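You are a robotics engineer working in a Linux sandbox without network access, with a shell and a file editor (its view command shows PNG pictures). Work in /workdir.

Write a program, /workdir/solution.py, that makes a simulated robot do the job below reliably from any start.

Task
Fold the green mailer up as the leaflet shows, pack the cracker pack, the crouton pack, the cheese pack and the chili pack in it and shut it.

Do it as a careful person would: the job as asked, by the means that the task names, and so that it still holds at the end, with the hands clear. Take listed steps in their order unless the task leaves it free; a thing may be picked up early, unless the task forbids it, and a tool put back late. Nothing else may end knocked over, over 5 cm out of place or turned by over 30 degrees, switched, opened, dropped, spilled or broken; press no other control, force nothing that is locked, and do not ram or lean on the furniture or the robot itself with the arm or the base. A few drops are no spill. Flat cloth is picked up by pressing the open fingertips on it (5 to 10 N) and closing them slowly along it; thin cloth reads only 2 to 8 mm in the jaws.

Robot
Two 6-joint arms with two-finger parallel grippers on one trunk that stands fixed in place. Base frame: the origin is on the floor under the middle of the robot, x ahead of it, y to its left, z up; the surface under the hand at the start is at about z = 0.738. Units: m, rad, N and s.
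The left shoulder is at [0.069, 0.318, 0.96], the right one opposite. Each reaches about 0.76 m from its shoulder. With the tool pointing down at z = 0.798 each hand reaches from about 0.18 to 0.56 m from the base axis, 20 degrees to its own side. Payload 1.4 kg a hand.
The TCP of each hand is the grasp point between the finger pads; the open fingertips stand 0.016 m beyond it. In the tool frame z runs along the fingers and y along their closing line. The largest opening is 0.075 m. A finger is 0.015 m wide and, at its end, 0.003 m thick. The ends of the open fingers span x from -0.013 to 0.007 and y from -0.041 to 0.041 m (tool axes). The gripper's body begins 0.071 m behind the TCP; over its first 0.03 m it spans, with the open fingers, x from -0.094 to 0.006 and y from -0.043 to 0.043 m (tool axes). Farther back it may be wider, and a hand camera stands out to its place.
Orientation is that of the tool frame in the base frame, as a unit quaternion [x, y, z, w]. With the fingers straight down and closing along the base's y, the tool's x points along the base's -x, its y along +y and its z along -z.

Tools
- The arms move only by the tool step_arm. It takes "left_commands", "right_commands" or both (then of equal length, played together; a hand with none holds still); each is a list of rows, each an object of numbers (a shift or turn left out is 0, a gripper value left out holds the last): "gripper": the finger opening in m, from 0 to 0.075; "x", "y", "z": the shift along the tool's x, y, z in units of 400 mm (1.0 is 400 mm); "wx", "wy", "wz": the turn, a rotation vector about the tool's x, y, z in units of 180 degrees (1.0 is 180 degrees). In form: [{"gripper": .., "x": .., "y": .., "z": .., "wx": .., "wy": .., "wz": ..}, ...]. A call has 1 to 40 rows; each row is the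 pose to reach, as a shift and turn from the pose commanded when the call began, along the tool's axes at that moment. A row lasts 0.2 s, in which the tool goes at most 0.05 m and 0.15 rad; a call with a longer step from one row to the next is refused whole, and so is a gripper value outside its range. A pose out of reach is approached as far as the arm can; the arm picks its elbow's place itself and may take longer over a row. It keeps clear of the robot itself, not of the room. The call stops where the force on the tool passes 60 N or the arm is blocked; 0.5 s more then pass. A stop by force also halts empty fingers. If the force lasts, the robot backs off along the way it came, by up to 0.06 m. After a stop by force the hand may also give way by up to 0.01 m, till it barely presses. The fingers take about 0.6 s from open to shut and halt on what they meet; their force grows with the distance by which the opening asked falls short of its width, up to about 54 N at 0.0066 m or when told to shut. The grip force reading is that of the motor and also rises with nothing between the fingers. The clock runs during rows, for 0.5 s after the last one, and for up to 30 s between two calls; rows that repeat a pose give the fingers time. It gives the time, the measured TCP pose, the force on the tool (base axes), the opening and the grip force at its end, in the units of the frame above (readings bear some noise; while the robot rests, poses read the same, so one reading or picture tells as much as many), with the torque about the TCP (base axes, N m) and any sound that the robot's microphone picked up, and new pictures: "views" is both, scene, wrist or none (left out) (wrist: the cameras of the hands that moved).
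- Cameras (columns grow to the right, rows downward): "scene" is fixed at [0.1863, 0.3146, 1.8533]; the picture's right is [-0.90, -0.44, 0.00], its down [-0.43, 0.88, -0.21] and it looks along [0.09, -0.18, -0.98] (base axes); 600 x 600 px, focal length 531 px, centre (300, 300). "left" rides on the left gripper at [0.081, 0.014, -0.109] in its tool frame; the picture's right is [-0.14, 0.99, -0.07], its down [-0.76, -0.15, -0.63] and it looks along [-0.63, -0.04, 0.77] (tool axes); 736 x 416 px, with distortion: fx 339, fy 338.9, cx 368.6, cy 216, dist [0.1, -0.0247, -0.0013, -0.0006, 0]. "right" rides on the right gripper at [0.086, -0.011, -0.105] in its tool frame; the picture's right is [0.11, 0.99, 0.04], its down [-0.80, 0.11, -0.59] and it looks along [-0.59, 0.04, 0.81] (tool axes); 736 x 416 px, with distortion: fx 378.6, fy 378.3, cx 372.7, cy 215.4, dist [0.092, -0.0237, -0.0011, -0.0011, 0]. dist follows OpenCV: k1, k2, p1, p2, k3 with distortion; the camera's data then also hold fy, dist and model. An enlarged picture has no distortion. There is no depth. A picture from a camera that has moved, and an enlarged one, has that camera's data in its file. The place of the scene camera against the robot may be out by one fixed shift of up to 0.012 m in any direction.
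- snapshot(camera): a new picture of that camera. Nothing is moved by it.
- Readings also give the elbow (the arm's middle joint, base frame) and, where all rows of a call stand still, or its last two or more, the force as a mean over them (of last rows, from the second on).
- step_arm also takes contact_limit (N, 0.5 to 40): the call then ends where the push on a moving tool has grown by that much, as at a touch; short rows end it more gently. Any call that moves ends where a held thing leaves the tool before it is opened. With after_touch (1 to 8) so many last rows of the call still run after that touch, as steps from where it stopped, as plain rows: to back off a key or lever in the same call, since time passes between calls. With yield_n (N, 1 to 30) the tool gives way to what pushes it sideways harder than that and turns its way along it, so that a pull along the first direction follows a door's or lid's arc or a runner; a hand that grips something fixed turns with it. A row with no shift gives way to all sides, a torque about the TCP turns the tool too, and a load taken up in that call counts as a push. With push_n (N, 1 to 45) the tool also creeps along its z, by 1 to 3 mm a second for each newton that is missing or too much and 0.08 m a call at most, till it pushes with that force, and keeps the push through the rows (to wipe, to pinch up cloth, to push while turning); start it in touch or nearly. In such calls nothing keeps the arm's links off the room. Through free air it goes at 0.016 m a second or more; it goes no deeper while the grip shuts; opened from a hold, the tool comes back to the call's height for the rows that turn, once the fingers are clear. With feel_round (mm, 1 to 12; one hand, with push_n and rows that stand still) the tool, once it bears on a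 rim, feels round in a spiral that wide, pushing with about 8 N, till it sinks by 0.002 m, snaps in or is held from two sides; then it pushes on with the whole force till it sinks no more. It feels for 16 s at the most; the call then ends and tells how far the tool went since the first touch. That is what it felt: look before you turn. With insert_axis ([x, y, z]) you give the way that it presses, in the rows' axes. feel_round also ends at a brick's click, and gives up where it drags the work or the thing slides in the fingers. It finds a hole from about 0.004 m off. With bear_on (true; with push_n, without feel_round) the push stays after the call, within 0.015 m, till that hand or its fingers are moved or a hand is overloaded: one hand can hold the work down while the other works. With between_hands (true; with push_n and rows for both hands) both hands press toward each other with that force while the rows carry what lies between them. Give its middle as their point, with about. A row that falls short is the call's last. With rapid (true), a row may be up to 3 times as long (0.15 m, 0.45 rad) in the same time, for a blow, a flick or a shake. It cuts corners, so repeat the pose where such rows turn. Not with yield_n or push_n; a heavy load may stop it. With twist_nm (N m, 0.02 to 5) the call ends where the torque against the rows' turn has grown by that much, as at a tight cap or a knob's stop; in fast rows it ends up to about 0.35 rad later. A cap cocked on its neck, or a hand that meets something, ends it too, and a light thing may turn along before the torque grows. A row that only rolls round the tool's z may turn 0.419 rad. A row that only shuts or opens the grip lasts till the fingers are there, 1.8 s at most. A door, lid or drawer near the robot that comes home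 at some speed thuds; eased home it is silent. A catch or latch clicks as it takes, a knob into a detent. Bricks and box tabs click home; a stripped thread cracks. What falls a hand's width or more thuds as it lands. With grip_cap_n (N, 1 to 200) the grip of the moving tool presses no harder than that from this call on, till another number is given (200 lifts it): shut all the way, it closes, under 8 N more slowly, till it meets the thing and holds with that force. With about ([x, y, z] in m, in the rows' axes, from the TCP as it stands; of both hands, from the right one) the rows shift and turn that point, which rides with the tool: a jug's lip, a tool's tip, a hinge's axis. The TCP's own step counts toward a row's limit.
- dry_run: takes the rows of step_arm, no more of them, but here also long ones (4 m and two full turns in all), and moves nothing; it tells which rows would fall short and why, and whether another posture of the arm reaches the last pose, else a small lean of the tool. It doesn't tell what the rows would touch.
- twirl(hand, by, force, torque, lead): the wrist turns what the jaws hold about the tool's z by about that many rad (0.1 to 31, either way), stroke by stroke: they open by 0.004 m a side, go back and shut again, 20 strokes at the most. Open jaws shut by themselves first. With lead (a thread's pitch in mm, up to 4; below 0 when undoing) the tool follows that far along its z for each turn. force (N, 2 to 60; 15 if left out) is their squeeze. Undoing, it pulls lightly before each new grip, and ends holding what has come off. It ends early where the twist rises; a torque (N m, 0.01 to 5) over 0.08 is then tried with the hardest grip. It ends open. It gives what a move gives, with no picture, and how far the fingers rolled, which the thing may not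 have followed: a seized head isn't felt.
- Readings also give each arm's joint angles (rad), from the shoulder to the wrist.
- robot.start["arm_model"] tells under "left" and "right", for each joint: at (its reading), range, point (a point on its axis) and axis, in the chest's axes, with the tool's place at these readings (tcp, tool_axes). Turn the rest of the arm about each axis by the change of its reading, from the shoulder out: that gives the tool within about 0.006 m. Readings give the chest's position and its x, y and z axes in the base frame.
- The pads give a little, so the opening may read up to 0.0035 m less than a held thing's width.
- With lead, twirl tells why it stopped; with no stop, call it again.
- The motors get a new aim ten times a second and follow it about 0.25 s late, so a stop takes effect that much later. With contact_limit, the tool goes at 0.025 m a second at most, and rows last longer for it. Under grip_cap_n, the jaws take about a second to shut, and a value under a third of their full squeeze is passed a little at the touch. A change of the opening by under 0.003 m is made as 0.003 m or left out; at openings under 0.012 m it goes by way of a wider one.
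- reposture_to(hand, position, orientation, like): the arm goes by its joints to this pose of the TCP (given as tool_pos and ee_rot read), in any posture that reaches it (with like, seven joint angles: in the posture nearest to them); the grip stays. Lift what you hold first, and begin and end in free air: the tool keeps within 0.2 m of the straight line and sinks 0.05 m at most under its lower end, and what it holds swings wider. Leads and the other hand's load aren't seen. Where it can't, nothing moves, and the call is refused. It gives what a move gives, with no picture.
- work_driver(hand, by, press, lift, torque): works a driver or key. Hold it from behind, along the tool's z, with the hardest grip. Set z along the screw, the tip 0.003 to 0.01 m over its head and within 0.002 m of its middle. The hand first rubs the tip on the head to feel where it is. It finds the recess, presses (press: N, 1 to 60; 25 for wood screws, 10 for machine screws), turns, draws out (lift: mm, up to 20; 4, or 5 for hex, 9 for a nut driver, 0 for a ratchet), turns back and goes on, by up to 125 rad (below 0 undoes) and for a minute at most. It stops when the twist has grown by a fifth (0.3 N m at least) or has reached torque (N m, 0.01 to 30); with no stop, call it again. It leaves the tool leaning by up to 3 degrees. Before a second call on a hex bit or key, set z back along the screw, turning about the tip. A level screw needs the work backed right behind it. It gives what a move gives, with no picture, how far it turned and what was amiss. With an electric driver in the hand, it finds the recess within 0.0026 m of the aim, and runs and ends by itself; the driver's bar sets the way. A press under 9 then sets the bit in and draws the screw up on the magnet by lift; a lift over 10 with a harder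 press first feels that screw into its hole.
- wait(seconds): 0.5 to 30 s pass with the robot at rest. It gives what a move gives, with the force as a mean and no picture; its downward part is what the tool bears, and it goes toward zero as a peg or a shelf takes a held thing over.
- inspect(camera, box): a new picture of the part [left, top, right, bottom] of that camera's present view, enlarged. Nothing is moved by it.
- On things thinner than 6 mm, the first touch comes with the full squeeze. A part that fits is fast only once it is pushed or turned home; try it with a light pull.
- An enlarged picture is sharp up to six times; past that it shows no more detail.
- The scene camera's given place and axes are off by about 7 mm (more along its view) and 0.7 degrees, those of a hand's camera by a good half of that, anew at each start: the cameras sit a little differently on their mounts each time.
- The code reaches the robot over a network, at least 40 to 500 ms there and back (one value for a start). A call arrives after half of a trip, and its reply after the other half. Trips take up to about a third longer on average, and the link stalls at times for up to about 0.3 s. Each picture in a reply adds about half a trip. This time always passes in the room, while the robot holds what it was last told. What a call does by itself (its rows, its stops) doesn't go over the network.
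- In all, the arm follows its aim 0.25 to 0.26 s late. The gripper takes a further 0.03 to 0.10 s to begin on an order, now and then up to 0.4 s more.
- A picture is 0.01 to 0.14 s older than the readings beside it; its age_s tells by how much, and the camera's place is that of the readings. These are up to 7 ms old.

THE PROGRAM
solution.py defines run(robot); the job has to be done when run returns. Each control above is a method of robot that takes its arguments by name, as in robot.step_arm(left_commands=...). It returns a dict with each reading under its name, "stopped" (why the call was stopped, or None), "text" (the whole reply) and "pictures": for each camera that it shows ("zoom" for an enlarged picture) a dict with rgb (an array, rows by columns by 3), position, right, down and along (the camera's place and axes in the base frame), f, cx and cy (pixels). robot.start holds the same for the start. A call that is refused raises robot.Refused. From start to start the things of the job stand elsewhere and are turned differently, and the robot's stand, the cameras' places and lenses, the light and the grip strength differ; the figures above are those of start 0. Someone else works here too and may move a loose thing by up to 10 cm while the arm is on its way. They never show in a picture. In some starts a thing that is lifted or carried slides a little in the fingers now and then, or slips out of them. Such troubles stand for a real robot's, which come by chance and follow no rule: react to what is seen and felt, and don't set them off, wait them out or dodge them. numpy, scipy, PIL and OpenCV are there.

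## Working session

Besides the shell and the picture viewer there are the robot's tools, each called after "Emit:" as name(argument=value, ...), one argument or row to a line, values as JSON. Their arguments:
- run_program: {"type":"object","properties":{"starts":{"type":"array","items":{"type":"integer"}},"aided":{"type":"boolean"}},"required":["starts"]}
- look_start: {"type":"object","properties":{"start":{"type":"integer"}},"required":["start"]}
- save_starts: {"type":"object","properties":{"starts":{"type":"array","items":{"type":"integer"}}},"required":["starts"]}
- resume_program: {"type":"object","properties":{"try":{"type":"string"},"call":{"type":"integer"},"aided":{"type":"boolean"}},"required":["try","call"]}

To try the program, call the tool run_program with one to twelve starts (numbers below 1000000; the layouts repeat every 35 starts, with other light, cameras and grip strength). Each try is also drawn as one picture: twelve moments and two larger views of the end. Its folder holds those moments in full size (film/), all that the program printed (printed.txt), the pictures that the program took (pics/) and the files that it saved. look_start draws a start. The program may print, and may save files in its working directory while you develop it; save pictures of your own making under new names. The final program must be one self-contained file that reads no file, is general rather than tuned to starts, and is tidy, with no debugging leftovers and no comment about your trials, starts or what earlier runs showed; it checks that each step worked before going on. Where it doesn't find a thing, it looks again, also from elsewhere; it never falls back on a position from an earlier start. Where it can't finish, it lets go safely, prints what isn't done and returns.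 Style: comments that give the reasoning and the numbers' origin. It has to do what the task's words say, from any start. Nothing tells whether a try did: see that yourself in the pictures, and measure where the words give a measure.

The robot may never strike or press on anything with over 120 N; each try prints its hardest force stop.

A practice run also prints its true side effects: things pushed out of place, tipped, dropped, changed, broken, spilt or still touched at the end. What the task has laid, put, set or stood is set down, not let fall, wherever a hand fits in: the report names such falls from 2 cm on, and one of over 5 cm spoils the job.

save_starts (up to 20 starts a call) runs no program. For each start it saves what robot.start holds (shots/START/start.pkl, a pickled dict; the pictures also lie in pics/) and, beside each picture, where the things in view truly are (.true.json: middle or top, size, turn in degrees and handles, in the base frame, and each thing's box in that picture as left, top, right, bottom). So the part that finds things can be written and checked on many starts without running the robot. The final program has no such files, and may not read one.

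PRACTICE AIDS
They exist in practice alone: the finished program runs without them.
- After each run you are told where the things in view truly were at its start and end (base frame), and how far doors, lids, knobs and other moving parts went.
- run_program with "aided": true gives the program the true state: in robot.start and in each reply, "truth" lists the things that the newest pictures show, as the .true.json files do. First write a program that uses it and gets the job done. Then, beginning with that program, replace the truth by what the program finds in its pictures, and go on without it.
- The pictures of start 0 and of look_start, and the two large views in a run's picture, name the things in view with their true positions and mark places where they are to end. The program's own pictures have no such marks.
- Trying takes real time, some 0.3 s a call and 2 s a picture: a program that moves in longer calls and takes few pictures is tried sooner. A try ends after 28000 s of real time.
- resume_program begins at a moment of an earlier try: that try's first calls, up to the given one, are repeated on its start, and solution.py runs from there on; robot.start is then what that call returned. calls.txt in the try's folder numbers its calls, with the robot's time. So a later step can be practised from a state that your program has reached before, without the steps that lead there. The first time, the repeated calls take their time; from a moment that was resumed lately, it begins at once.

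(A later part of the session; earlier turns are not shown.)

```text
truly, at the start (base frame, m): green mailer middle [0.3, 0.134, 0.746], turned -110.0 degrees; cracker pack middle [0.409, 0.478, 0.753], turned -153.0 degrees; green mailer inside top [0.304, 0.133, 0.747], turned -110.0 degrees; crouton pack middle [0.243, 0.411, 0.753], turned 7.0 degrees; cheese pack middle [0.297, -0.129, 0.752], turned -26.0 degrees; chili pack middle [0.425, -0.137, 0.753], turned 80.0 degrees; green mailer right outer wall middle [0.254, 0.007, 0.746], turned to 0.0 degrees (shut 90.0, open 0.0); green mailer left front ear middle [0.256, 0.287, 0.746], turned to -0.0 degrees (shut 90.0, open 0.0); green mailer right wall top middle [0.242, -0.025, 0.746], turned to 0.0 degrees (shut 90.0, open 0.0); green mailer left outer wall middle [0.346, 0.261, 0.746], turned to 0.0 degrees (shut 90.0, open 0.0); green mailer left wall top middle [0.358, 0.294, 0.746], turned to 0.0 degrees (shut 90.0, open 0.0); green mailer right back ear middle [0.345, -0.019, 0.746], turned to 0.0 degrees (shut 90.0, open 0.0); green mailer right inner wall middle [0.23, -0.058, 0.746], turned to 0.0 degrees (shut 90.0, open 0.0); green mailer right front ear middle [0.168, 0.046, 0.746], turned to -0.0 degrees (shut 90.0, open 0.0); green mailer left inner wall middle [0.37, 0.326, 0.746], turned to 0.0 degrees (shut 90.0, open 0.0); green mailer front wall middle [0.211, 0.167, 0.746], turned to 0.0 degrees (shut 90.0, open 0.0)
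truly, at the end (base frame, m): green mailer middle [0.328, -0.006, 0.746], turned -90.0 degrees; cracker pack middle [0.538, 0.416, 0.753], turned -166.0 degrees; green mailer inside top [0.332, -0.006, 0.747], turned -90.0 degrees; crouton pack middle [0.334, 0.561, 0.753], turned 124.0 degrees; cheese pack middle [0.53, -0.322, 0.752], turned -3.0 degrees; chili pack middle [0.425, -0.353, 0.753], turned -9.0 degrees; green mailer back wall middle [0.424, -0.005, 0.746], turned to 0.0 degrees (shut 90.0, open 0.0); green mailer front wall middle [0.236, -0.006, 0.758], turned to 23.3 degrees (shut 90.0, open 0.0); green mailer right outer wall middle [0.329, -0.141, 0.746], turned to 0.5 degrees (shut 90.0, open 0.0); green mailer right back ear middle [0.423, -0.104, 0.774], turned to 91.5 degrees (shut 90.0, open 0.0); green mailer left back ear middle [0.422, 0.095, 0.774], turned to 89.9 degrees (shut 90.0, open 0.0); green mailer right front ear middle [0.237, -0.135, 0.758], turned to 0.1 degrees (shut 90.0, open 0.0); green mailer left outer wall middle [0.328, 0.129, 0.746], turned to 0.4 degrees (shut 90.0, open 0.0); green mailer right wall top middle [0.329, -0.175, 0.746], turned to -0.0 degrees (shut 90.0, open 0.0); green mailer left front ear middle [0.236, 0.123, 0.758], turned to -0.1 degrees (shut 90.0, open 0.0); green mailer lid middle [0.518, -0.005, 0.746], turned to -0.0 degrees (shut 90.0, open 0.0)
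truly, parts that move: green mailer right outer wall turns from 90 (shut) to 0 (open) degrees: 0 at the start, 0 to 4 on the way, 0.5 at the end; green mailer left front ear turns from 90 (shut) to 0 (open) degrees: -0 at the start, -0.1 to -0 on the way, -0.1 at the end; green mailer right wall top turns from 90 (shut) to 0 (open) degrees: 0 at the start, 0 to 0 on the way, -0 at the end; green mailer left outer wall turns from 90 (shut) to 0 (open) degrees: 0 at the start, 0 to 2.4 on the way, 0.4 at the end; green mailer left wall top turns from 90 (shut) to 0 (open) degrees: 0 at the start, 0 to 0 on the way, -0 at the end; green mailer right back ear turns from 90 (shut) to 0 (open) degrees: 0 at the start, 0 to 157 on the way, 91.5 at the end; green mailer right inner wall turns from 90 (shut) to 0 (open) degrees: 0 at the start, 0 to 0 on the way, -0 at the end; green mailer right front ear turns from 90 (shut) to 0 (open) degrees: -0 at the start, -0 to 0.1 on the way, 0.1 at the end

start 48: the program ran to its end; ended at 892 s after 506 calls; force stops 0; side effects: tb box left side is still touched; picture: runs/086_start48/film.png
truly, at the start (base frame, m): green mailer middle [0.461, 0.229, 0.748], turned -83.0 degrees; cracker pack middle [0.492, 0.532, 0.757], turned -97.0 degrees; green mailer inside top [0.465, 0.23, 0.75], turned -83.0 degrees; crouton pack middle [0.641, 0.445, 0.757], turned -77.0 degrees; cheese pack middle [0.466, -0.107, 0.756], turned -176.0 degrees; chili pack middle [0.653, -0.073, 0.755], turned 27.0 degrees; green mailer front wall middle [0.366, 0.218, 0.748], turned to 0.0 degrees (shut 90.0, open 0.0); green mailer left front ear middle [0.352, 0.346, 0.748], turned to -0.0 degrees (shut 90.0, open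 0.0); green mailer left outer wall middle [0.445, 0.363, 0.748], turned to 0.0 degrees (shut 90.0, open 0.0); green mailer right front ear middle [0.382, 0.09, 0.748], turned to -0.0 degrees (shut 90.0, open 0.0); green mailer left wall top middle [0.441, 0.398, 0.748], turned to 0.0 degrees (shut 90.0, open 0.0); green mailer left inner wall middle [0.437, 0.432, 0.748], turned to 0.0 degrees (shut 90.0, open 0.0); green mailer right outer wall middle [0.477, 0.095, 0.748], turned to 0.0 degrees (shut 90.0, open 0.0); green mailer back wall middle [0.556, 0.24, 0.748], turned to -0.0 degrees (shut 90.0, open 0.0); green mailer right wall top middle [0.481, 0.061, 0.748], turned to 0.0 degrees (shut 90.0, open 0.0); green mailer left back ear middle [0.539, 0.368, 0.748], turned to 0.0 degrees (shut 90.0, open 0.0)
truly, at the end (base frame, m): green mailer middle [0.487, 0.015, 0.749], turned -92.0 degrees; cracker pack middle [0.37, 0.573, 0.757], turned -141.0 degrees; green mailer inside top [0.491, 0.015, 0.75], turned -92.0 degrees; crouton pack middle [0.354, 0.679, 0.757], turned 51.0 degrees; cheese pack middle [0.417, -0.342, 0.756], turned 173.0 degrees; chili pack middle [0.535, -0.333, 0.755], turned -4.0 degrees; green mailer left outer wall middle [0.491, 0.15, 0.748], turned to -0.0 degrees (shut 90.0, open 0.0); green mailer left wall top middle [0.493, 0.185, 0.748], turned to 0.1 degrees (shut 90.0, open 0.0); green mailer left back ear middle [0.584, 0.112, 0.777], turned to 90.4 degrees (shut 90.0, open 0.0); green mailer left inner wall middle [0.494, 0.219, 0.749], turned to 0.0 degrees (shut 90.0, open 0.0); green mailer left front ear middle [0.429, 0.117, 0.79], turned to 90.8 degrees (shut 90.0, open 0.0); green mailer back wall middle [0.583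, 0.012, 0.749], turned to 0.0 degrees (shut 90.0, open 0.0); green mailer left lid wing middle [0.681, 0.124, 0.749], turned to 0.2 degrees (shut 90.0, open 0.0); green mailer front wall middle [0.403, 0.018, 0.772], turned to 50.0 degrees (shut 90.0, open 0.0); green mailer lid middle [0.676, 0.009, 0.749], turned to -0.0 degrees (shut 90.0, open 0.0); green mailer right back ear middle [0.578, -0.087, 0.777], turned to 90.9 degrees (shut 90.0, open 0.0)
truly, parts that move: green mailer front wall turns from 90 (shut) to 0 (open) degrees: 0 at the start, 0 to 134.4 on the way, 50 at the end; green mailer left front ear turns from 90 (shut) to 0 (open) degrees: -0 at the start, -0.4 to 161.2 on the way, 90.8 at the end; green mailer left outer wall turns from 90 (shut) to 0 (open) degrees: 0 at the start, 0 to 2.1 on the way, -0 at the end; green mailer right front ear turns from 90 (shut) to 0 (open) degrees: -0 at the start, -0.4 to 156.2 on the way, 87.9 at the end; green mailer left wall top turns from 90 (shut) to 0 (open) degrees: 0 at the start, 0 to 0.1 on the way, 0.1 at the end; green mailer left inner wall turns from 90 (shut) to 0 (open) degrees: 0 at the start, 0 to 0 on the way, 0 at the end; green mailer right outer wall turns from 90 (shut) to 0 (open) degrees: 0 at the start, 0 to 4.2 on the way, 0.1 at the end; green mailer back wall turns from 90 (shut) to 0 (open) degrees: -0 at the start, -1.1 to 0.2 on the way, 0 at the end

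start 39: the program ran to its end; ended at 1627 s after 835 calls; force stops 0; side effects: none; picture: runs/086_start39/film.png
truly, at the start (base frame, m): green mailer middle [0.41, 0.116, 0.737], turned -57.0 degrees; cracker pack middle [0.313, 0.424, 0.745], turned -170.0 degrees; green mailer inside top [0.414, 0.118, 0.739], turned -57.0 degrees; crouton pack middle [0.514, 0.482, 0.745], turned 63.0 degrees; cheese pack middle [0.313, -0.141, 0.745], turned -96.0 degrees; chili pack middle [0.396, -0.28, 0.744], turned 52.0 degrees; green mailer front wall middle [0.331, 0.064, 0.737], turned to 0.0 degrees (shut 90.0, open 0.0); green mailer right front ear middle [0.402, -0.043, 0.737], turned to -0.0 degrees (shut 90.0, open 0.0); green mailer left inner wall middle [0.298, 0.287, 0.737], turned to 0.0 degrees (shut 90.0, open 0.0); green mailer left wall top middle [0.317, 0.258, 0.737], turned to 0.0 degrees (shut 90.0, open 0.0); green mailer left outer wall middle [0.336, 0.229, 0.737], turned to 0.0 degrees (shut 90.0, open 0.0); green mailer left front ear middle [0.261, 0.172, 0.737], turned to -0.0 degrees (shut 90.0, open 0.0); green mailer left back ear middle [0.419, 0.275, 0.737], turned to 0.0 degrees (shut 90.0, open 0.0); green mailer right outer wall middle [0.484, 0.003, 0.737], turned to 0.0 degrees (shut 90.0, open 0.0); green mailer right wall top middle [0.503, -0.026, 0.737], turned to 0.0 degrees (shut 90.0, open 0.0); green mailer right inner wall middle [0.522, -0.055, 0.737], turned to 0.0 degrees (shut 90.0, open 0.0)
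truly, at the end (base frame, m): green mailer middle [0.45, 0.002, 0.737], turned -91.0 degrees; green mailer right wall top middle [0.449, -0.098, 0.8], turned to 90.9 degrees (shut 90.0, open 0.0); green mailer left wall top middle [0.451, 0.102, 0.8], turned to 90.5 degrees (shut 90.0, open 0.0); green mailer right lid wing middle [0.449, -0.09, 0.774], turned to 89.0 degrees (shut 90.0, open 0.0); green mailer right outer wall middle [0.449, -0.101, 0.769], turned to 89.6 degrees (shut 90.0, open 0.0); green mailer right inner wall middle [0.449, -0.094, 0.769], turned to 88.5 degrees (shut 90.0, open 0.0); green mailer left lid wing middle [0.452, 0.094, 0.774], turned to 89.0 degrees (shut 90.0, open 0.0); green mailer left outer wall middle [0.451, 0.106, 0.769], turned to 89.6 degrees (shut 90.0, open 0.0); green mailer left inner wall middle [0.451, 0.098, 0.769], turned to 88.8 degrees (shut 90.0, open 0.0); green mailer front wall middle [0.385, 0.003, 0.768], turned to 89.3 degrees (shut 90.0, open 0.0); green mailer tuck flap middle [0.389, 0.003, 0.767], turned to 88.1 degrees (shut 90.0, open 0.0); green mailer lid middle [0.451, 0.002, 0.798], turned to 91.5 degrees (shut 90.0, open 0.0); green mailer back wall middle [0.514, 0.001, 0.769], turned to 90.7 degrees (shut 90.0, open 0.0)
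truly, parts that move: green mailer front wall turns from 90 (shut) to 0 (open) degrees: 0 at the start, 0 to 134.1 on the way, 89.3 at the end; green mailer right front ear turns from 90 (shut) to 0 (open) degrees: -0 at the start, -0.2 to 162.1 on the way, 89.6 at the end; green mailer left inner wall turns from 90 (shut) to 0 (open) degrees: 0 at the start, 0 to 111.2 on the way, 88.8 at the end; green mailer left wall top turns from 90 (shut) to 0 (open) degrees: 0 at the start, 0 to 98.7 on the way, 90.5 at the end; green mailer left outer wall turns from 90 (shut) to 0 (open) degrees: 0 at the start, 0 to 90.4 on the way, 89.6 at the end; green mailer left front ear turns from 90 (shut) to 0 (open) degrees: -0 at the start, -0.2 to 160.9 on the way, 89.6 at the end; green mailer left back ear turns from 90 (shut) to 0 (open) degrees: 0 at the start, 0 to 157.6 on the way, 89.6 at the end; green mailer right outer wall turns from 90 (shut) to 0 (open) degrees: 0 at the start, 0 to 90.4 on the way, 89.6 at the end

start 41: the program did not end by itself; ended at 393 s after 211 calls; force stops 0; side effects: none; picture: runs/086_start41/film.png
truly, at the start (base frame, m): green mailer middle [0.36, 0.224, 0.745], turned -65.0 degrees; cracker pack middle [0.341, 0.625, 0.753], turned -138.0 degrees; green mailer inside top [0.364, 0.225, 0.747], turned -65.0 degrees; crouton pack middle [0.45, -0.117, 0.753], turned 95.0 degrees; cheese pack middle [0.394, 0.522, 0.752], turned 158.0 degrees; chili pack middle [0.35, -0.047, 0.752], turned -174.0 degrees; green mailer right front ear middle [0.33, 0.067, 0.745], turned to -0.0 degrees (shut 90.0, open 0.0); green mailer right outer wall middle [0.418, 0.102, 0.745], turned to 0.0 degrees (shut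 90.0, open 0.0); green mailer right wall top middle [0.432, 0.07, 0.745], turned to 0.0 degrees (shut 90.0, open 0.0); green mailer front wall middle [0.274, 0.183, 0.745], turned to 0.0 degrees (shut 90.0, open 0.0); green mailer right inner wall middle [0.447, 0.039, 0.745], turned to 0.0 degrees (shut 90.0, open 0.0); green mailer left inner wall middle [0.273, 0.408, 0.745], turned to 0.0 degrees (shut 90.0, open 0.0); green mailer left wall top middle [0.288, 0.377, 0.745], turned to 0.0 degrees (shut 90.0, open 0.0); green mailer left outer wall middle [0.302, 0.346, 0.745], turned to 0.0 degrees (shut 90.0, open 0.0); green mailer left back ear middle [0.39, 0.38, 0.745], turned to 0.0 degrees (shut 90.0, open 0.0); green mailer left front ear middle [0.22, 0.3, 0.745], turned to -0.0 degrees (shut 90.0, open 0.0)
truly, at the end (base frame, m): green mailer middle [0.396, 0.0, 0.745], turned -86.0 degrees; cracker pack middle [0.341, 0.625, 0.753], turned -138.0 degrees; green mailer inside top [0.4, 0.0, 0.747], turned -86.0 degrees; crouton pack middle [0.545, -0.315, 0.753], turned -3.0 degrees; cheese pack middle [0.394, 0.522, 0.752], turned 158.0 degrees; chili pack middle [0.433, -0.341, 0.752], turned 172.0 degrees; green mailer right outer wall middle [0.405, -0.135, 0.745], turned to 0.0 degrees (shut 90.0, open 0.0); green mailer right wall top middle [0.408, -0.17, 0.745], turned to 0.0 degrees (shut 90.0, open 0.0); green mailer right inner wall middle [0.41, -0.204, 0.745], turned to 0.0 degrees (shut 90.0, open 0.0); green mailer right back ear middle [0.499, -0.122, 0.745], turned to 0.0 degrees (shut 90.0, open 0.0); green mailer right front ear middle [0.311, -0.135, 0.745], turned to 0.0 degrees (shut 90.0, open 0.0); green mailer back wall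 middle [0.491, 0.006, 0.745], turned to 0.0 degrees (shut 90.0, open 0.0); green mailer front wall middle [0.301, -0.007, 0.745], turned to -0.0 degrees (shut 90.0, open 0.0); green mailer right lid wing middle [0.594, -0.102, 0.745], turned to 0.0 degrees (shut 90.0, open 0.0); green mailer lid middle [0.585, 0.013, 0.745], turned to -0.0 degrees (shut 90.0, open 0.0); green mailer left outer wall middle [0.386, 0.134, 0.745], turned to 0.0 degrees (shut 90.0, open 0.0)
truly, parts that move: green mailer right front ear turns from 90 (shut) to 0 (open) degrees: -0 at the start, -0 to -0 on the way, 0 at the end; green mailer right outer wall turns from 90 (shut) to 0 (open) degrees: 0 at the start, 0 to 0 on the way, 0 at the end; green mailer right wall top turns from 90 (shut) to 0 (open) degrees: 0 at the start, 0 to 0 on the way, 0 at the end; green mailer front wall turns from 90 (shut) to 0 (open) degrees: 0 at the start, 0 to 0 on the way, -0 at the end; green mailer right inner wall turns from 90 (shut) to 0 (open) degrees: 0 at the start, 0 to 0 on the way, 0 at the end; green mailer left inner wall turns from 90 (shut) to 0 (open) degrees: 0 at the start, 0 to 0 on the way, -0 at the end; green mailer left wall top turns from 90 (shut) to 0 (open) degrees: 0 at the start, 0 to 0 on the way, 0 at the end; green mailer left outer wall turns from 90 (shut) to 0 (open) degrees: 0 at the start, 0 to 0 on the way, 0 at the end
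```

```bash
cd /workdir; ls; cat dev/sum.sh; bash dev/sum.sh 086 | cut -c1-220 | head -120
```

```text
dev
pics
runs
shots
solution.py
src
start0
tmp
#!/bin/bash
# sum.sh run : one short block per start
for d in $(ls -d runs/$1_start* | sort -V); do echo "== ${d#runs/}: $(grep -oE '^CK [a-zA-Z]+ #[0-9]+' $d/log.txt | sed 's/CK //; s/ #/:/' | tr '\n' ' ') | $(grep -E '^(TROUBLE|real|[A-Za-z]*Error)' $d/log.txt | tr '\n' ' ' | cut -c1-170)"; grep -E '^   > ' $d/log.txt | grep -v 'heard: click' | sed -E 's/ hand ?: row.? [0-9, -]+ \(row [0-9]+: the arm would//; s/stopped in row [0-9]+ //; s/^   >//; s/; short by.*//; s/\[.*\]//' | cut -c1-70 | head -${N:-6} | tr '\n' ';'; echo; done
== 086_start35: survey:65 laid:192 beL:219 beR:246 fw:286 feL:308 feR:331 lsL:355 lsR:381 lw:440 tray:460 packed:626 shut:725  | real 1931 cpu 68 
 523 (right hand): the held thing left the tool; the commanded pose is;
== 086_start37: survey:65 laid:292 beL:339 beR:367 fw:408 feL:431 feR:455 lsL:478 lsR:502 lw:570 tray:592 packed:767 shut:868  | real 2503 cpu 82 
 LIMIT 249 left 0  go; LIMIT 261 right 2  go;
== 086_start39: survey:72 laid:220 beL:317 beR:344 fw:388 feL:412 feR:435 lsL:458 lsR:484 lw:545 tray:566 packed:738 shut:835  | real 2296 cpu 74 

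== 086_start40: survey:65 laid:222 beL:264 beR:290 fw:335 feL:359 feR:383 lsL:406 lsR:431 lw:496 tray:519 packed:731 shut:837  | real 2117 cpu 73 
 LIMIT 183 right 2  go; 576 (right hand): the held thing left the tool; the commanded pose is; 758 (left hand): the held thing left the tool; the commanded pose is ;
== 086_start41: survey:101  | 
 121 (right hand): the held thing left the tool; the commanded pose is;
== 086_start45: survey:65 laid:208 beL:244 beR:269 fw:308 feL:329 feR:352 lsL:375 lsR:400 lw:503 tray:523 packed:691 shut:788  | real 2106 cpu 73 

== 086_start47: survey:65 laid:230 beL:259 beR:288 fw:333 feL:357 feR:381 lsL:407 lsR:447 lw:516 tray:538  | TROUBLE a pack won't be picked up real 2101 cpu 78 
 148 (left hand): the held thing left the tool; the commanded pose is ;
== 086_start48: survey:65 laid:266 beL:305 beR:344 fw:386 feL:409 feR:434  | TROUBLE the mailer won't be gripped real 1118 cpu 59 
 121 (left hand): the held thing left the tool; the commanded pose is ; LIMIT 137 left 2  go; LIMIT 186 left 2  go; LIMIT 222 left 0  go; LIMIT 235 left 2  go;
== 086_start49: survey:65 laid:308 beL:338 beR:366 fw:408 feL:431 feR:455 lsL:480 lsR:505  | UnboundLocalError: cannot access local variable 'lean' where it is not associated with a value real 1242 cpu 59 
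 86 (right hand): the held thing left the tool; the commanded pose is ; 153 (right hand): the held thing left the tool; the commanded pose is;
== 086_start52: survey:65 laid:306  | TROUBLE the left back ear won't stay folded real 1027 cpu 61 
 98 (left hand): the held thing left the tool; the commanded pose is n; 99 stopped (left hand): the held thing left the tool; the commanded p; 100 (left hand): the held thing left the tool; the commanded pose is ; 101 st
== 086_start53: survey:67 laid:351 beL:377 beR:405  | TROUBLE the front wall won't stay folded real 1271 cpu 69 
 119 (right hand): the held thing left the tool; the commanded pose is; LIMIT 294 left 1  go; 439 left hand out of reach, approached as far as the arm can: row 1 (; 443 left hand out of reach, approached as far as the ar
== 086_start54: survey:65 laid:208 beL:247 beR:275  | 
```

```bash
cd /workdir; for s in 41 54; do echo == $s; ls runs/086_start$s; tail -5 runs/086_start$s/printed.txt; tail -5 runs/086_start$s/log.txt | cut -c1-200; tail -3 runs/086_start$s/calls.txt | cut -c1-200; done
```

```text
== 41
calls.txt
ck_survey.pkl
film
film.png
log.txt
map.png
pics
printed.txt
solution.py
 #165 set_aside:22 r tip[572 -67 91] off[-2 0 -4] w75 F[0.2 -0.2 0.5] d(-1 7 1) 
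 #169 nudge_blank:19 r tip[487 -319 233] off[-1 1 0] w75 F[0.3 -0.2 0.7] d(0 6 0) 
 #174 nudge_blank:20 l tip[3 214 3] off[-7 1 3] w0 F[2.5 -0.4 -4.6] d(61 -23 -23) 
 #179 nudge_blank:19 r tip[507 -88 233] off[0 -2 0] w75 F[0. 0.1 0.9] d(-3 8 1) 
 #185 nudge_blank:20 l tip[-81 39 3] off[0 3 3] w0 F[1.2 -0. -2.7] d(152 45 4) 
209 387.2 s snapshot
210 392.1 s step_arm
211 392.3 s snapshot
== 54
calls.txt
ck_beL.pkl
ck_beR.pkl
ck_laid.pkl
ck_survey.pkl
film
film.png
lk_214.pkz
lk_222.pkz
lk_232.pkz
lk_244.pkz
lk_253.pkz
lk_262.pkz
lk_272.pkz
lk_280.pkz
log.txt
map.png
ov_214_look.jpg
ov_222_look.jpg
ov_232_look.jpg
ov_244_look.jpg
ov_253_look.jpg
ov_262_look.jpg
ov_272_look.jpg
ov_280_look.jpg
pics
printed.txt
solution.py
 #278 hold_down:6 r tip[30 -82 3] off[5 -2 0] w0 F[-0.5 -0.3 -20.7] d(6 -9 -1) lbe=92 rbe=90
LOOK 0.1s #280 t=498 est(420.2 13.0 -93.3) d(-9.2 -4.0 1.2 -0.7) tilt0 lbe=92/93 rbe=90/91 
 #285 grip:6 l tip[-100 99 36] off[0 2 3] w36 F[0.4 0.4 -2.4] d(5 -9 -1) lbe=92
 #286 pinch:3 l tip[-102 98 34] off[-2 1 1] w2 F[0.6 0.6 -2.6] d(5 -9 -1) lbe=91
 #287 tip_up:13 l tip[-103 65 106] off[-3 2 0] w2 F[0.3 -0.9 0.7] d(4 -16 0) TILT27 bw=2 fw=27 lbe=90 low=2 row=4
286 505.8 s step_arm
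287 513.4 s step_arm
288 517.8 s step_arm
```

```bash
cd /workdir; cat src/a_core.py
```

```text
"""Folds the green mailer, packs the four packs in it and shuts it.

Lengths are in mm, forces in N and angles in degrees (joint angles in rad).
"""
import re
from contextlib import suppress
from copy import copy
from dataclasses import dataclass, replace
from functools import partial
from itertools import product

import cv2
import numpy as np
from scipy.optimize import least_squares
from scipy.spatial.transform import Rotation

LEFT, RIGHT = -1, 1                    # sides, as the sign of the mailer's X
SIDE_NAME = {LEFT: "left", RIGHT: "right"}
UP = np.array([0.0, 0.0, 1.0])


class Trouble(Exception):
    """A step can't be brought to its end."""


def turn(vector):
    """Rotation matrix of a rotation vector in rad."""
    return cv2.Rodrigues(np.array(vector, float))[0]


def turn_of(matrix):
    """Rotation vector in rad of a rotation matrix."""
    return Rotation.from_matrix(matrix).as_rotvec()


def rx(angle):
    return turn([np.radians(angle), 0, 0])


def ry(angle):
    return turn([0, np.radians(angle), 0])


def rz(angle):
    return turn([0, 0, np.radians(angle)])


def cos(angle):
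    return np.cos(np.radians(angle))


def sin(angle):
    return np.sin(np.radians(angle))


def heading(vector):
    return np.degrees(np.arctan2(vector[1], vector[0]))


def wrap(angle, period=360):
    return (angle + period / 2) % period - period / 2


def downward(camera_heading):
    """Tool axes with the fingers straight down and the camera's side at this heading."""
    return rz(camera_heading) @ np.diag([1.0, -1.0, -1.0])


# ---------------------------------------------------------------- the arms

# Link lengths and joint ranges as in robot.start["arm_model"], the ranges less 2 degrees.
SHOULDER_OUT, UPPER_ARM, FOREARM, WRIST_LINK, ELBOW_BEND = 20.0, 264.0, 252.3, 74.0, 0.2402
WRIST_TO_TIP = np.array([44.0, 0.0, 182.2])
TCP_TO_TIP = np.array([0.0, 0.0, 16.0])
RAIL = np.array([6.0, 0.0, -87.0])     # the edge of the rail that the fingers run on, from the tip
JOINT_LOW = np.array([-2.5, -1.536, 0.33, -1.536, -1.536, -2.059])
JOINT_HIGH = np.array([2.5, 2.059, 3.054, 1.536, 1.536, 2.059])
# The joints act as springs toward their command (N mm per rad: motor torque over lag), so
# a force at the fingertips is made by commanding the joints that much past where they are.
JOINT_SPRING = np.array([78.0, 75.0, 75.0, 10.5, 10.5, 10.5]) * 1000
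# What the readings leave out, with its likely size: the joints' zeros, their flex per metre
# of lever under the hand's weight, and the shift and turn of the shoulder and of the camera.
ERROR_SIZE = np.repeat([0.035, 0.035, 0.03, 0.03, 5.0, 0.012, 3.0, 0.008], 3)


def hand_shape(opening, margin):
    """Corners of the two fingers, their rail, the wrist and the camera: tool axes, from the tip."""
    def solid(*cuts):
        return np.array([(x, y, z + margin) for z, left, right, near, far in cuts
                         for x in (left - margin, right + margin)
                         for y in (near - margin, far + margin)])

    inner = opening / 2
    finger = solid((0, -5, 6, inner, inner + 3), (-70, -93, 6, inner, inner + 23),
                   (-87, -93, 6, inner, inner + 23))
    return (finger, finger * (1, -1, 1), solid((-87, -97, 6, -43, 43), (-104, -97, 6, -43, 43)),
            solid((-104, -73, -15, -29, 29), (-150, -104, 16, -60, 60), (-250, -104, 16, -60, 60)),
            solid((-105, 65, 100, -20, 20), (-140, 65, 100, -20, 20)))


@dataclass
class Aim:
    """Where the middle of the fingertips shall be, and the force they shall exert there."""
    tip: np.ndarray
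    axes: np.ndarray
    force: np.ndarray = (0.0, 0.0, 0.0)
    grip: float = 0.0                  # opening
    pace: float = 30.0                 # travel per row of 0.2 s
    swing: bool = False                # go evenly by the joints, not in a straight line
    at: np.ndarray = (0.0, 0.0, 0.0)   # where on the hand the force acts, if not at the tips

    def shifted(self, by, **changes):
        return replace(self, tip=self.tip + by, **changes)


class Arm:
    """Kinematics of one arm, both as the readings have it and as it truly stands."""

    def __init__(self, side):
        self.side, self.name = side, SIDE_NAME[side]
        self.shoulder = np.array([60.0, -300.0 * side, 960.0])
        self.error, self.trim = np.zeros(len(ERROR_SIZE)), np.zeros(6)
        self.read = self.width = self.squeeze = None
        self.sent = self.aim = self.adrift = self.lost_at = None

    def chain(self, q, at=(0, 0, 0)):
        """Tip and tool axes as read at joint angles q, and a hand's point's speed per joint."""
        plane = turn([0, 0, q[0]])
        place = self.shoulder + plane[:, 0] * SHOULDER_OUT
        pivots, spindles = [self.shoulder], [UP] + [plane[:, 1]] * 3
        for length, pitch in ((UPPER_ARM, q[1]), (FOREARM, q[1] + q[2] - ELBOW_BEND),
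                              (WRIST_LINK, sum(q[1:4]))):
            pivots.append(place)
            place = place + length * (plane[:, 0] * np.sin(pitch) + UP * np.cos(pitch))
        wrist = plane @ turn([0, sum(q[1:4]), 0]) @ turn([q[4], 0, 0])
        axes = wrist @ turn([0, 0, q[5]])
        tip = place + axes @ WRIST_TO_TIP
        spindles += [wrist[:, 0], wrist[:, 2]]
        return tip, axes, np.cross(spindles, tip + axes @ at - np.array(pivots + [place, place]))

    def solve(self, tip, axes):
        """The inverse of chain. Out of reach, the elbow's angle comes out below its range."""
        wrist = tip - axes @ WRIST_TO_TIP - self.shoulder
        bearing = np.arctan2(wrist[1], wrist[0])
        local = turn([0, 0, -bearing]) @ axes
        pitch = np.arctan2(local[0, 2], local[2, 2]) % (2 * np.pi)
        out = np.hypot(*wrist[:2]) - SHOULDER_OUT - WRIST_LINK * np.sin(pitch)
        up = wrist[2] - WRIST_LINK * np.cos(pitch)
        stretch = (out ** 2 + up ** 2 - UPPER_ARM ** 2 - FOREARM ** 2) / (2 * UPPER_ARM * FOREARM)
        bend = np.arccos(np.clip(stretch, -1, 1))
        lift = np.arctan2(out, up) - np.arctan2(FOREARM * np.sin(bend),
                                                UPPER_ARM + FOREARM * np.cos(bend))
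        elbow = bend + ELBOW_BEND
        return np.array([bearing, lift, elbow, pitch - lift - elbow,
                         -np.arcsin(np.clip(local[1, 2], -1, 1)),
                         np.arctan2(local[1, 0], local[1, 1])])

    def slack(self, q):
        """How far the joints truly stand from their readings q."""
        return self.error[:6] - self.error[6:12] * self.chain(q)[2][:, 2] / 1000

    def place(self, q=None):
        """True tip and tool axes at the readings q (the latest if left out)."""
        q = self.read if q is None else q
        tip, axes, _ = self.chain(q + self.slack(q))
        lean = turn(self.error[15:18])
        return self.shoulder + self.error[12:15] + lean @ (tip - self.shoulder), lean @ axes

    def camera(self, q, position, axes):
        """True place and axes of the hand's camera from those that its picture gives."""
        read_tip, read_axes, _ = self.chain(q)
        tip, tool = self.place(q)
        return (tip + tool @ ((position - read_tip) @ read_axes + self.error[18:21]),
                tool @ turn(self.error[21:24]) @ read_axes.T @ axes)

    def command(self, aim):
        """Joint angles to command for an aim."""
        lean = turn(self.error[15:18])
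        q = self.solve(self.shoulder + (aim.tip - self.shoulder - self.error[12:15]) @ lean,
                       lean.T @ aim.axes)
        return (q - self.slack(q - self.error[:6]) + self.trim
                + self.chain(q, aim.at)[2] @ aim.force / JOINT_SPRING)

    def margin(self, *aims):
        """The least room (rad) that these aims leave to the end of a joint's range."""
        q = np.array([self.command(aim) for aim in aims])
        return min((q - JOINT_LOW).min(), (JOINT_HIGH - q).min())

    def digging(self, aim, way):
        """How much harder the tip bears down for each N that holds it back on this way. As on a
        shovel, friction jams it on the table once this passes 1."""
        speeds = self.chain(self.command(aim))[2]
        force = np.linalg.solve(speeds.T / JOINT_SPRING @ speeds, way)
        return -force[2] / (force @ way)

    def rows_to(self, aim):
        """How many rows the way from the present aim to this one takes."""
        q0, q1 = self.command(self.aim), self.command(aim)
        (tip0, axes0, _), (tip1, axes1, _) = self.chain(q0), self.chain(q1)
        angle = max(np.linalg.norm(turn_of(axes0.T @ axes1)), np.abs(q1 - q0).max() / 1.5)
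        return int(max(np.linalg.norm(tip1 - tip0) / aim.pace, angle / 0.12)) + 1

    def between(self, aim, share):
        """The TCP pose to send at this share of the way from the present aim to this one."""
        old = self.aim
        if aim.swing:
            q = (1 - share) * self.command(old) + share * self.command(aim)
        else:
            q = self.command(Aim(old.tip + share * (aim.tip - old.tip),
                                 old.axes @ turn(share * turn_of(old.axes.T @ aim.axes)),
                                 old.force + share * np.subtract(aim.force, old.force),
                                 at=old.at + share * np.subtract(aim.at, old.at)))
        tip, axes, _ = self.chain(np.clip(q, JOINT_LOW, JOINT_HIGH))
        return tip - axes @ TCP_TO_TIP, axes


class Rig:
    """The robot, moved by aims. Rows are relative, so it keeps count of what it has sent."""

    def __init__(self, robot):
        self.robot = robot
        self.arms = {side: Arm(side) for side in (LEFT, RIGHT)}
        self.clicks = 0
        self.note(robot.start)
        for arm in self.arms.values():
            self.adopt(arm)

    def note(self, reply):
        self.clicks += str(reply.get("heard")).count("click")
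        for arm in self.arms.values():
            axes = Rotation.from_quat(reply[arm.name + "_ee_rot"]).as_matrix()
            tip = 1000 * np.array(reply[arm.name + "_tool_pos"]) + axes @ TCP_TO_TIP
            arm.read, arm.width = arm.solve(tip, axes), 1000 * reply[arm.name + "_width"]
            arm.squeeze = reply[arm.name + "_grasp_force"]
        return reply

    @staticmethod
    def adopt(arm, q=None):
        """Takes the joint angles q, or else those at which the arm stands, as its command."""
        arm.aim = Aim(*arm.place(q), grip=arm.aim.grip if arm.aim else arm.width)
        arm.trim *= 0
        arm.sent, arm.adrift = arm.between(arm.aim, 1), True

    def anchor(self, side):
        """In free air, command the present aim outright, which puts the count right."""
        arm = self.arms[side]
        try:
            if arm.adrift:
                self.note(self.robot.reposture_to(
                    hand=arm.name, position=(arm.sent[0] / 1000).tolist(),
                    orientation=Rotation.from_matrix(arm.sent[1]).as_quat().tolist()))
            arm.adrift = False
        except self.robot.Refused:
            pass

    def settle(self, side):
        """Friction and weight leave a free hand up to 7 mm off its aim; this trims that out."""
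        arm = self.arms[side]
        for _ in range(3):
            if np.linalg.norm(arm.place()[0] - arm.aim.tip) < 1.5:
                break
            arm.trim = np.clip(arm.command(arm.aim) - arm.read, -0.025, 0.025)
            self.go(side, arm.aim)

    def wait(self, seconds):
        self.note(self.robot.wait(seconds=seconds))

    def go(self, side, *aims, **options):
        return self.move({side: aims}, **options)

    def move(self, paths, **options):
        """Leads the hands through their lists of aims, in step. False if they were stopped."""
        arms = [self.arms[side] for side in paths]
        track, stages = [[(*arm.sent, arm.aim.grip) for arm in arms]], [0]
        for i in range(max(map(len, paths.values()))):
            pairs = [(arm, paths[arm.side][min(i, len(paths[arm.side]) - 1)]) for arm in arms]
            for arm, aim in pairs:
                arm.trim *= not aim.swing
            least = max(arm.rows_to(aim) for arm, aim in pairs)
            for count in range(least, 4 * least + 4):
                leg = [[(*arm.between(aim, k / count), aim.grip) for arm, aim in pairs]
                       for k in range(1, count + 1)]
                # A row may go 50 mm and 0.15 rad.
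                if all(np.linalg.norm(b[0] - a[0]) < 48 and np.trace(a[1].T @ b[1]) > 2.979
                       for old, new in zip(track[-1:] + leg, leg) for a, b in zip(old, new)):
                    break
            else:
                raise Trouble("an arm has no smooth way to where it is needed")
            track += leg
            stages += [i] * count
            for arm, aim in pairs:
                arm.aim = replace(aim, swing=False)
        for first in range(1, len(track), 40):
            commands = {}
            for arm, poses in zip(arms, zip(*track[first:first + 40])):
                start, frame = arm.sent
                commands[arm.name + "_commands"] = [
                    dict(zip(("x", "y", "z", "wx", "wy", "wz", "gripper"), map(float, (
                        *(tcp - start) @ frame / 400, *turn_of(frame.T @ axes) / np.pi,
                        np.clip(grip, 0, 75) / 1000)))) for tcp, axes, grip in poses]
                arm.sent = poses[-1][:2]
            reply = self.note(self.robot.step_arm(**commands, **options))
            # After a stop the command is where the arm stands; after a row that would meet the
            # robot itself, it is about that row.
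            short = re.search(r"out of reach[^:]*: rows? (\d+)", reply["text"])
            if short or reply["stopped"]:
                for arm, (tcp, axes, _) in zip(arms, track[first + int(short[1]) - 2 if short else 0]):
                    self.adopt(arm, short and arm.solve(tcp + axes @ TCP_TO_TIP, axes))
                    self.anchor(arm.side)
                # The robot stops where it loses a thing, or where a panel slides off one finger.
                row = re.search(r"stopped in row (\d+).*left the tool", reply["text"])
                if not row:
                    return False
                for arm in arms:
                    arm.lost_at = arm.place()[0]
                stage = stages[first + int(row[1]) - 1]
                return self.move({side: path[stage:] or path[-1:] for side, path in paths.items()},
                                 **options)
        return True

    def view(self, side, box=None):
        """A picture by that hand's camera, or the enlarged part box of it."""
        arm = self.arms[side]
        if box is None:
            return View(self.robot.snapshot(camera=arm.name)["pictures"][arm.name], arm)
        return View(self.robot.inspect(camera=arm.name, box=box)["pictures"]["zoom"], arm)

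    def overview(self):
        return View(self.robot.snapshot(camera="scene")["pictures"]["scene"])
```

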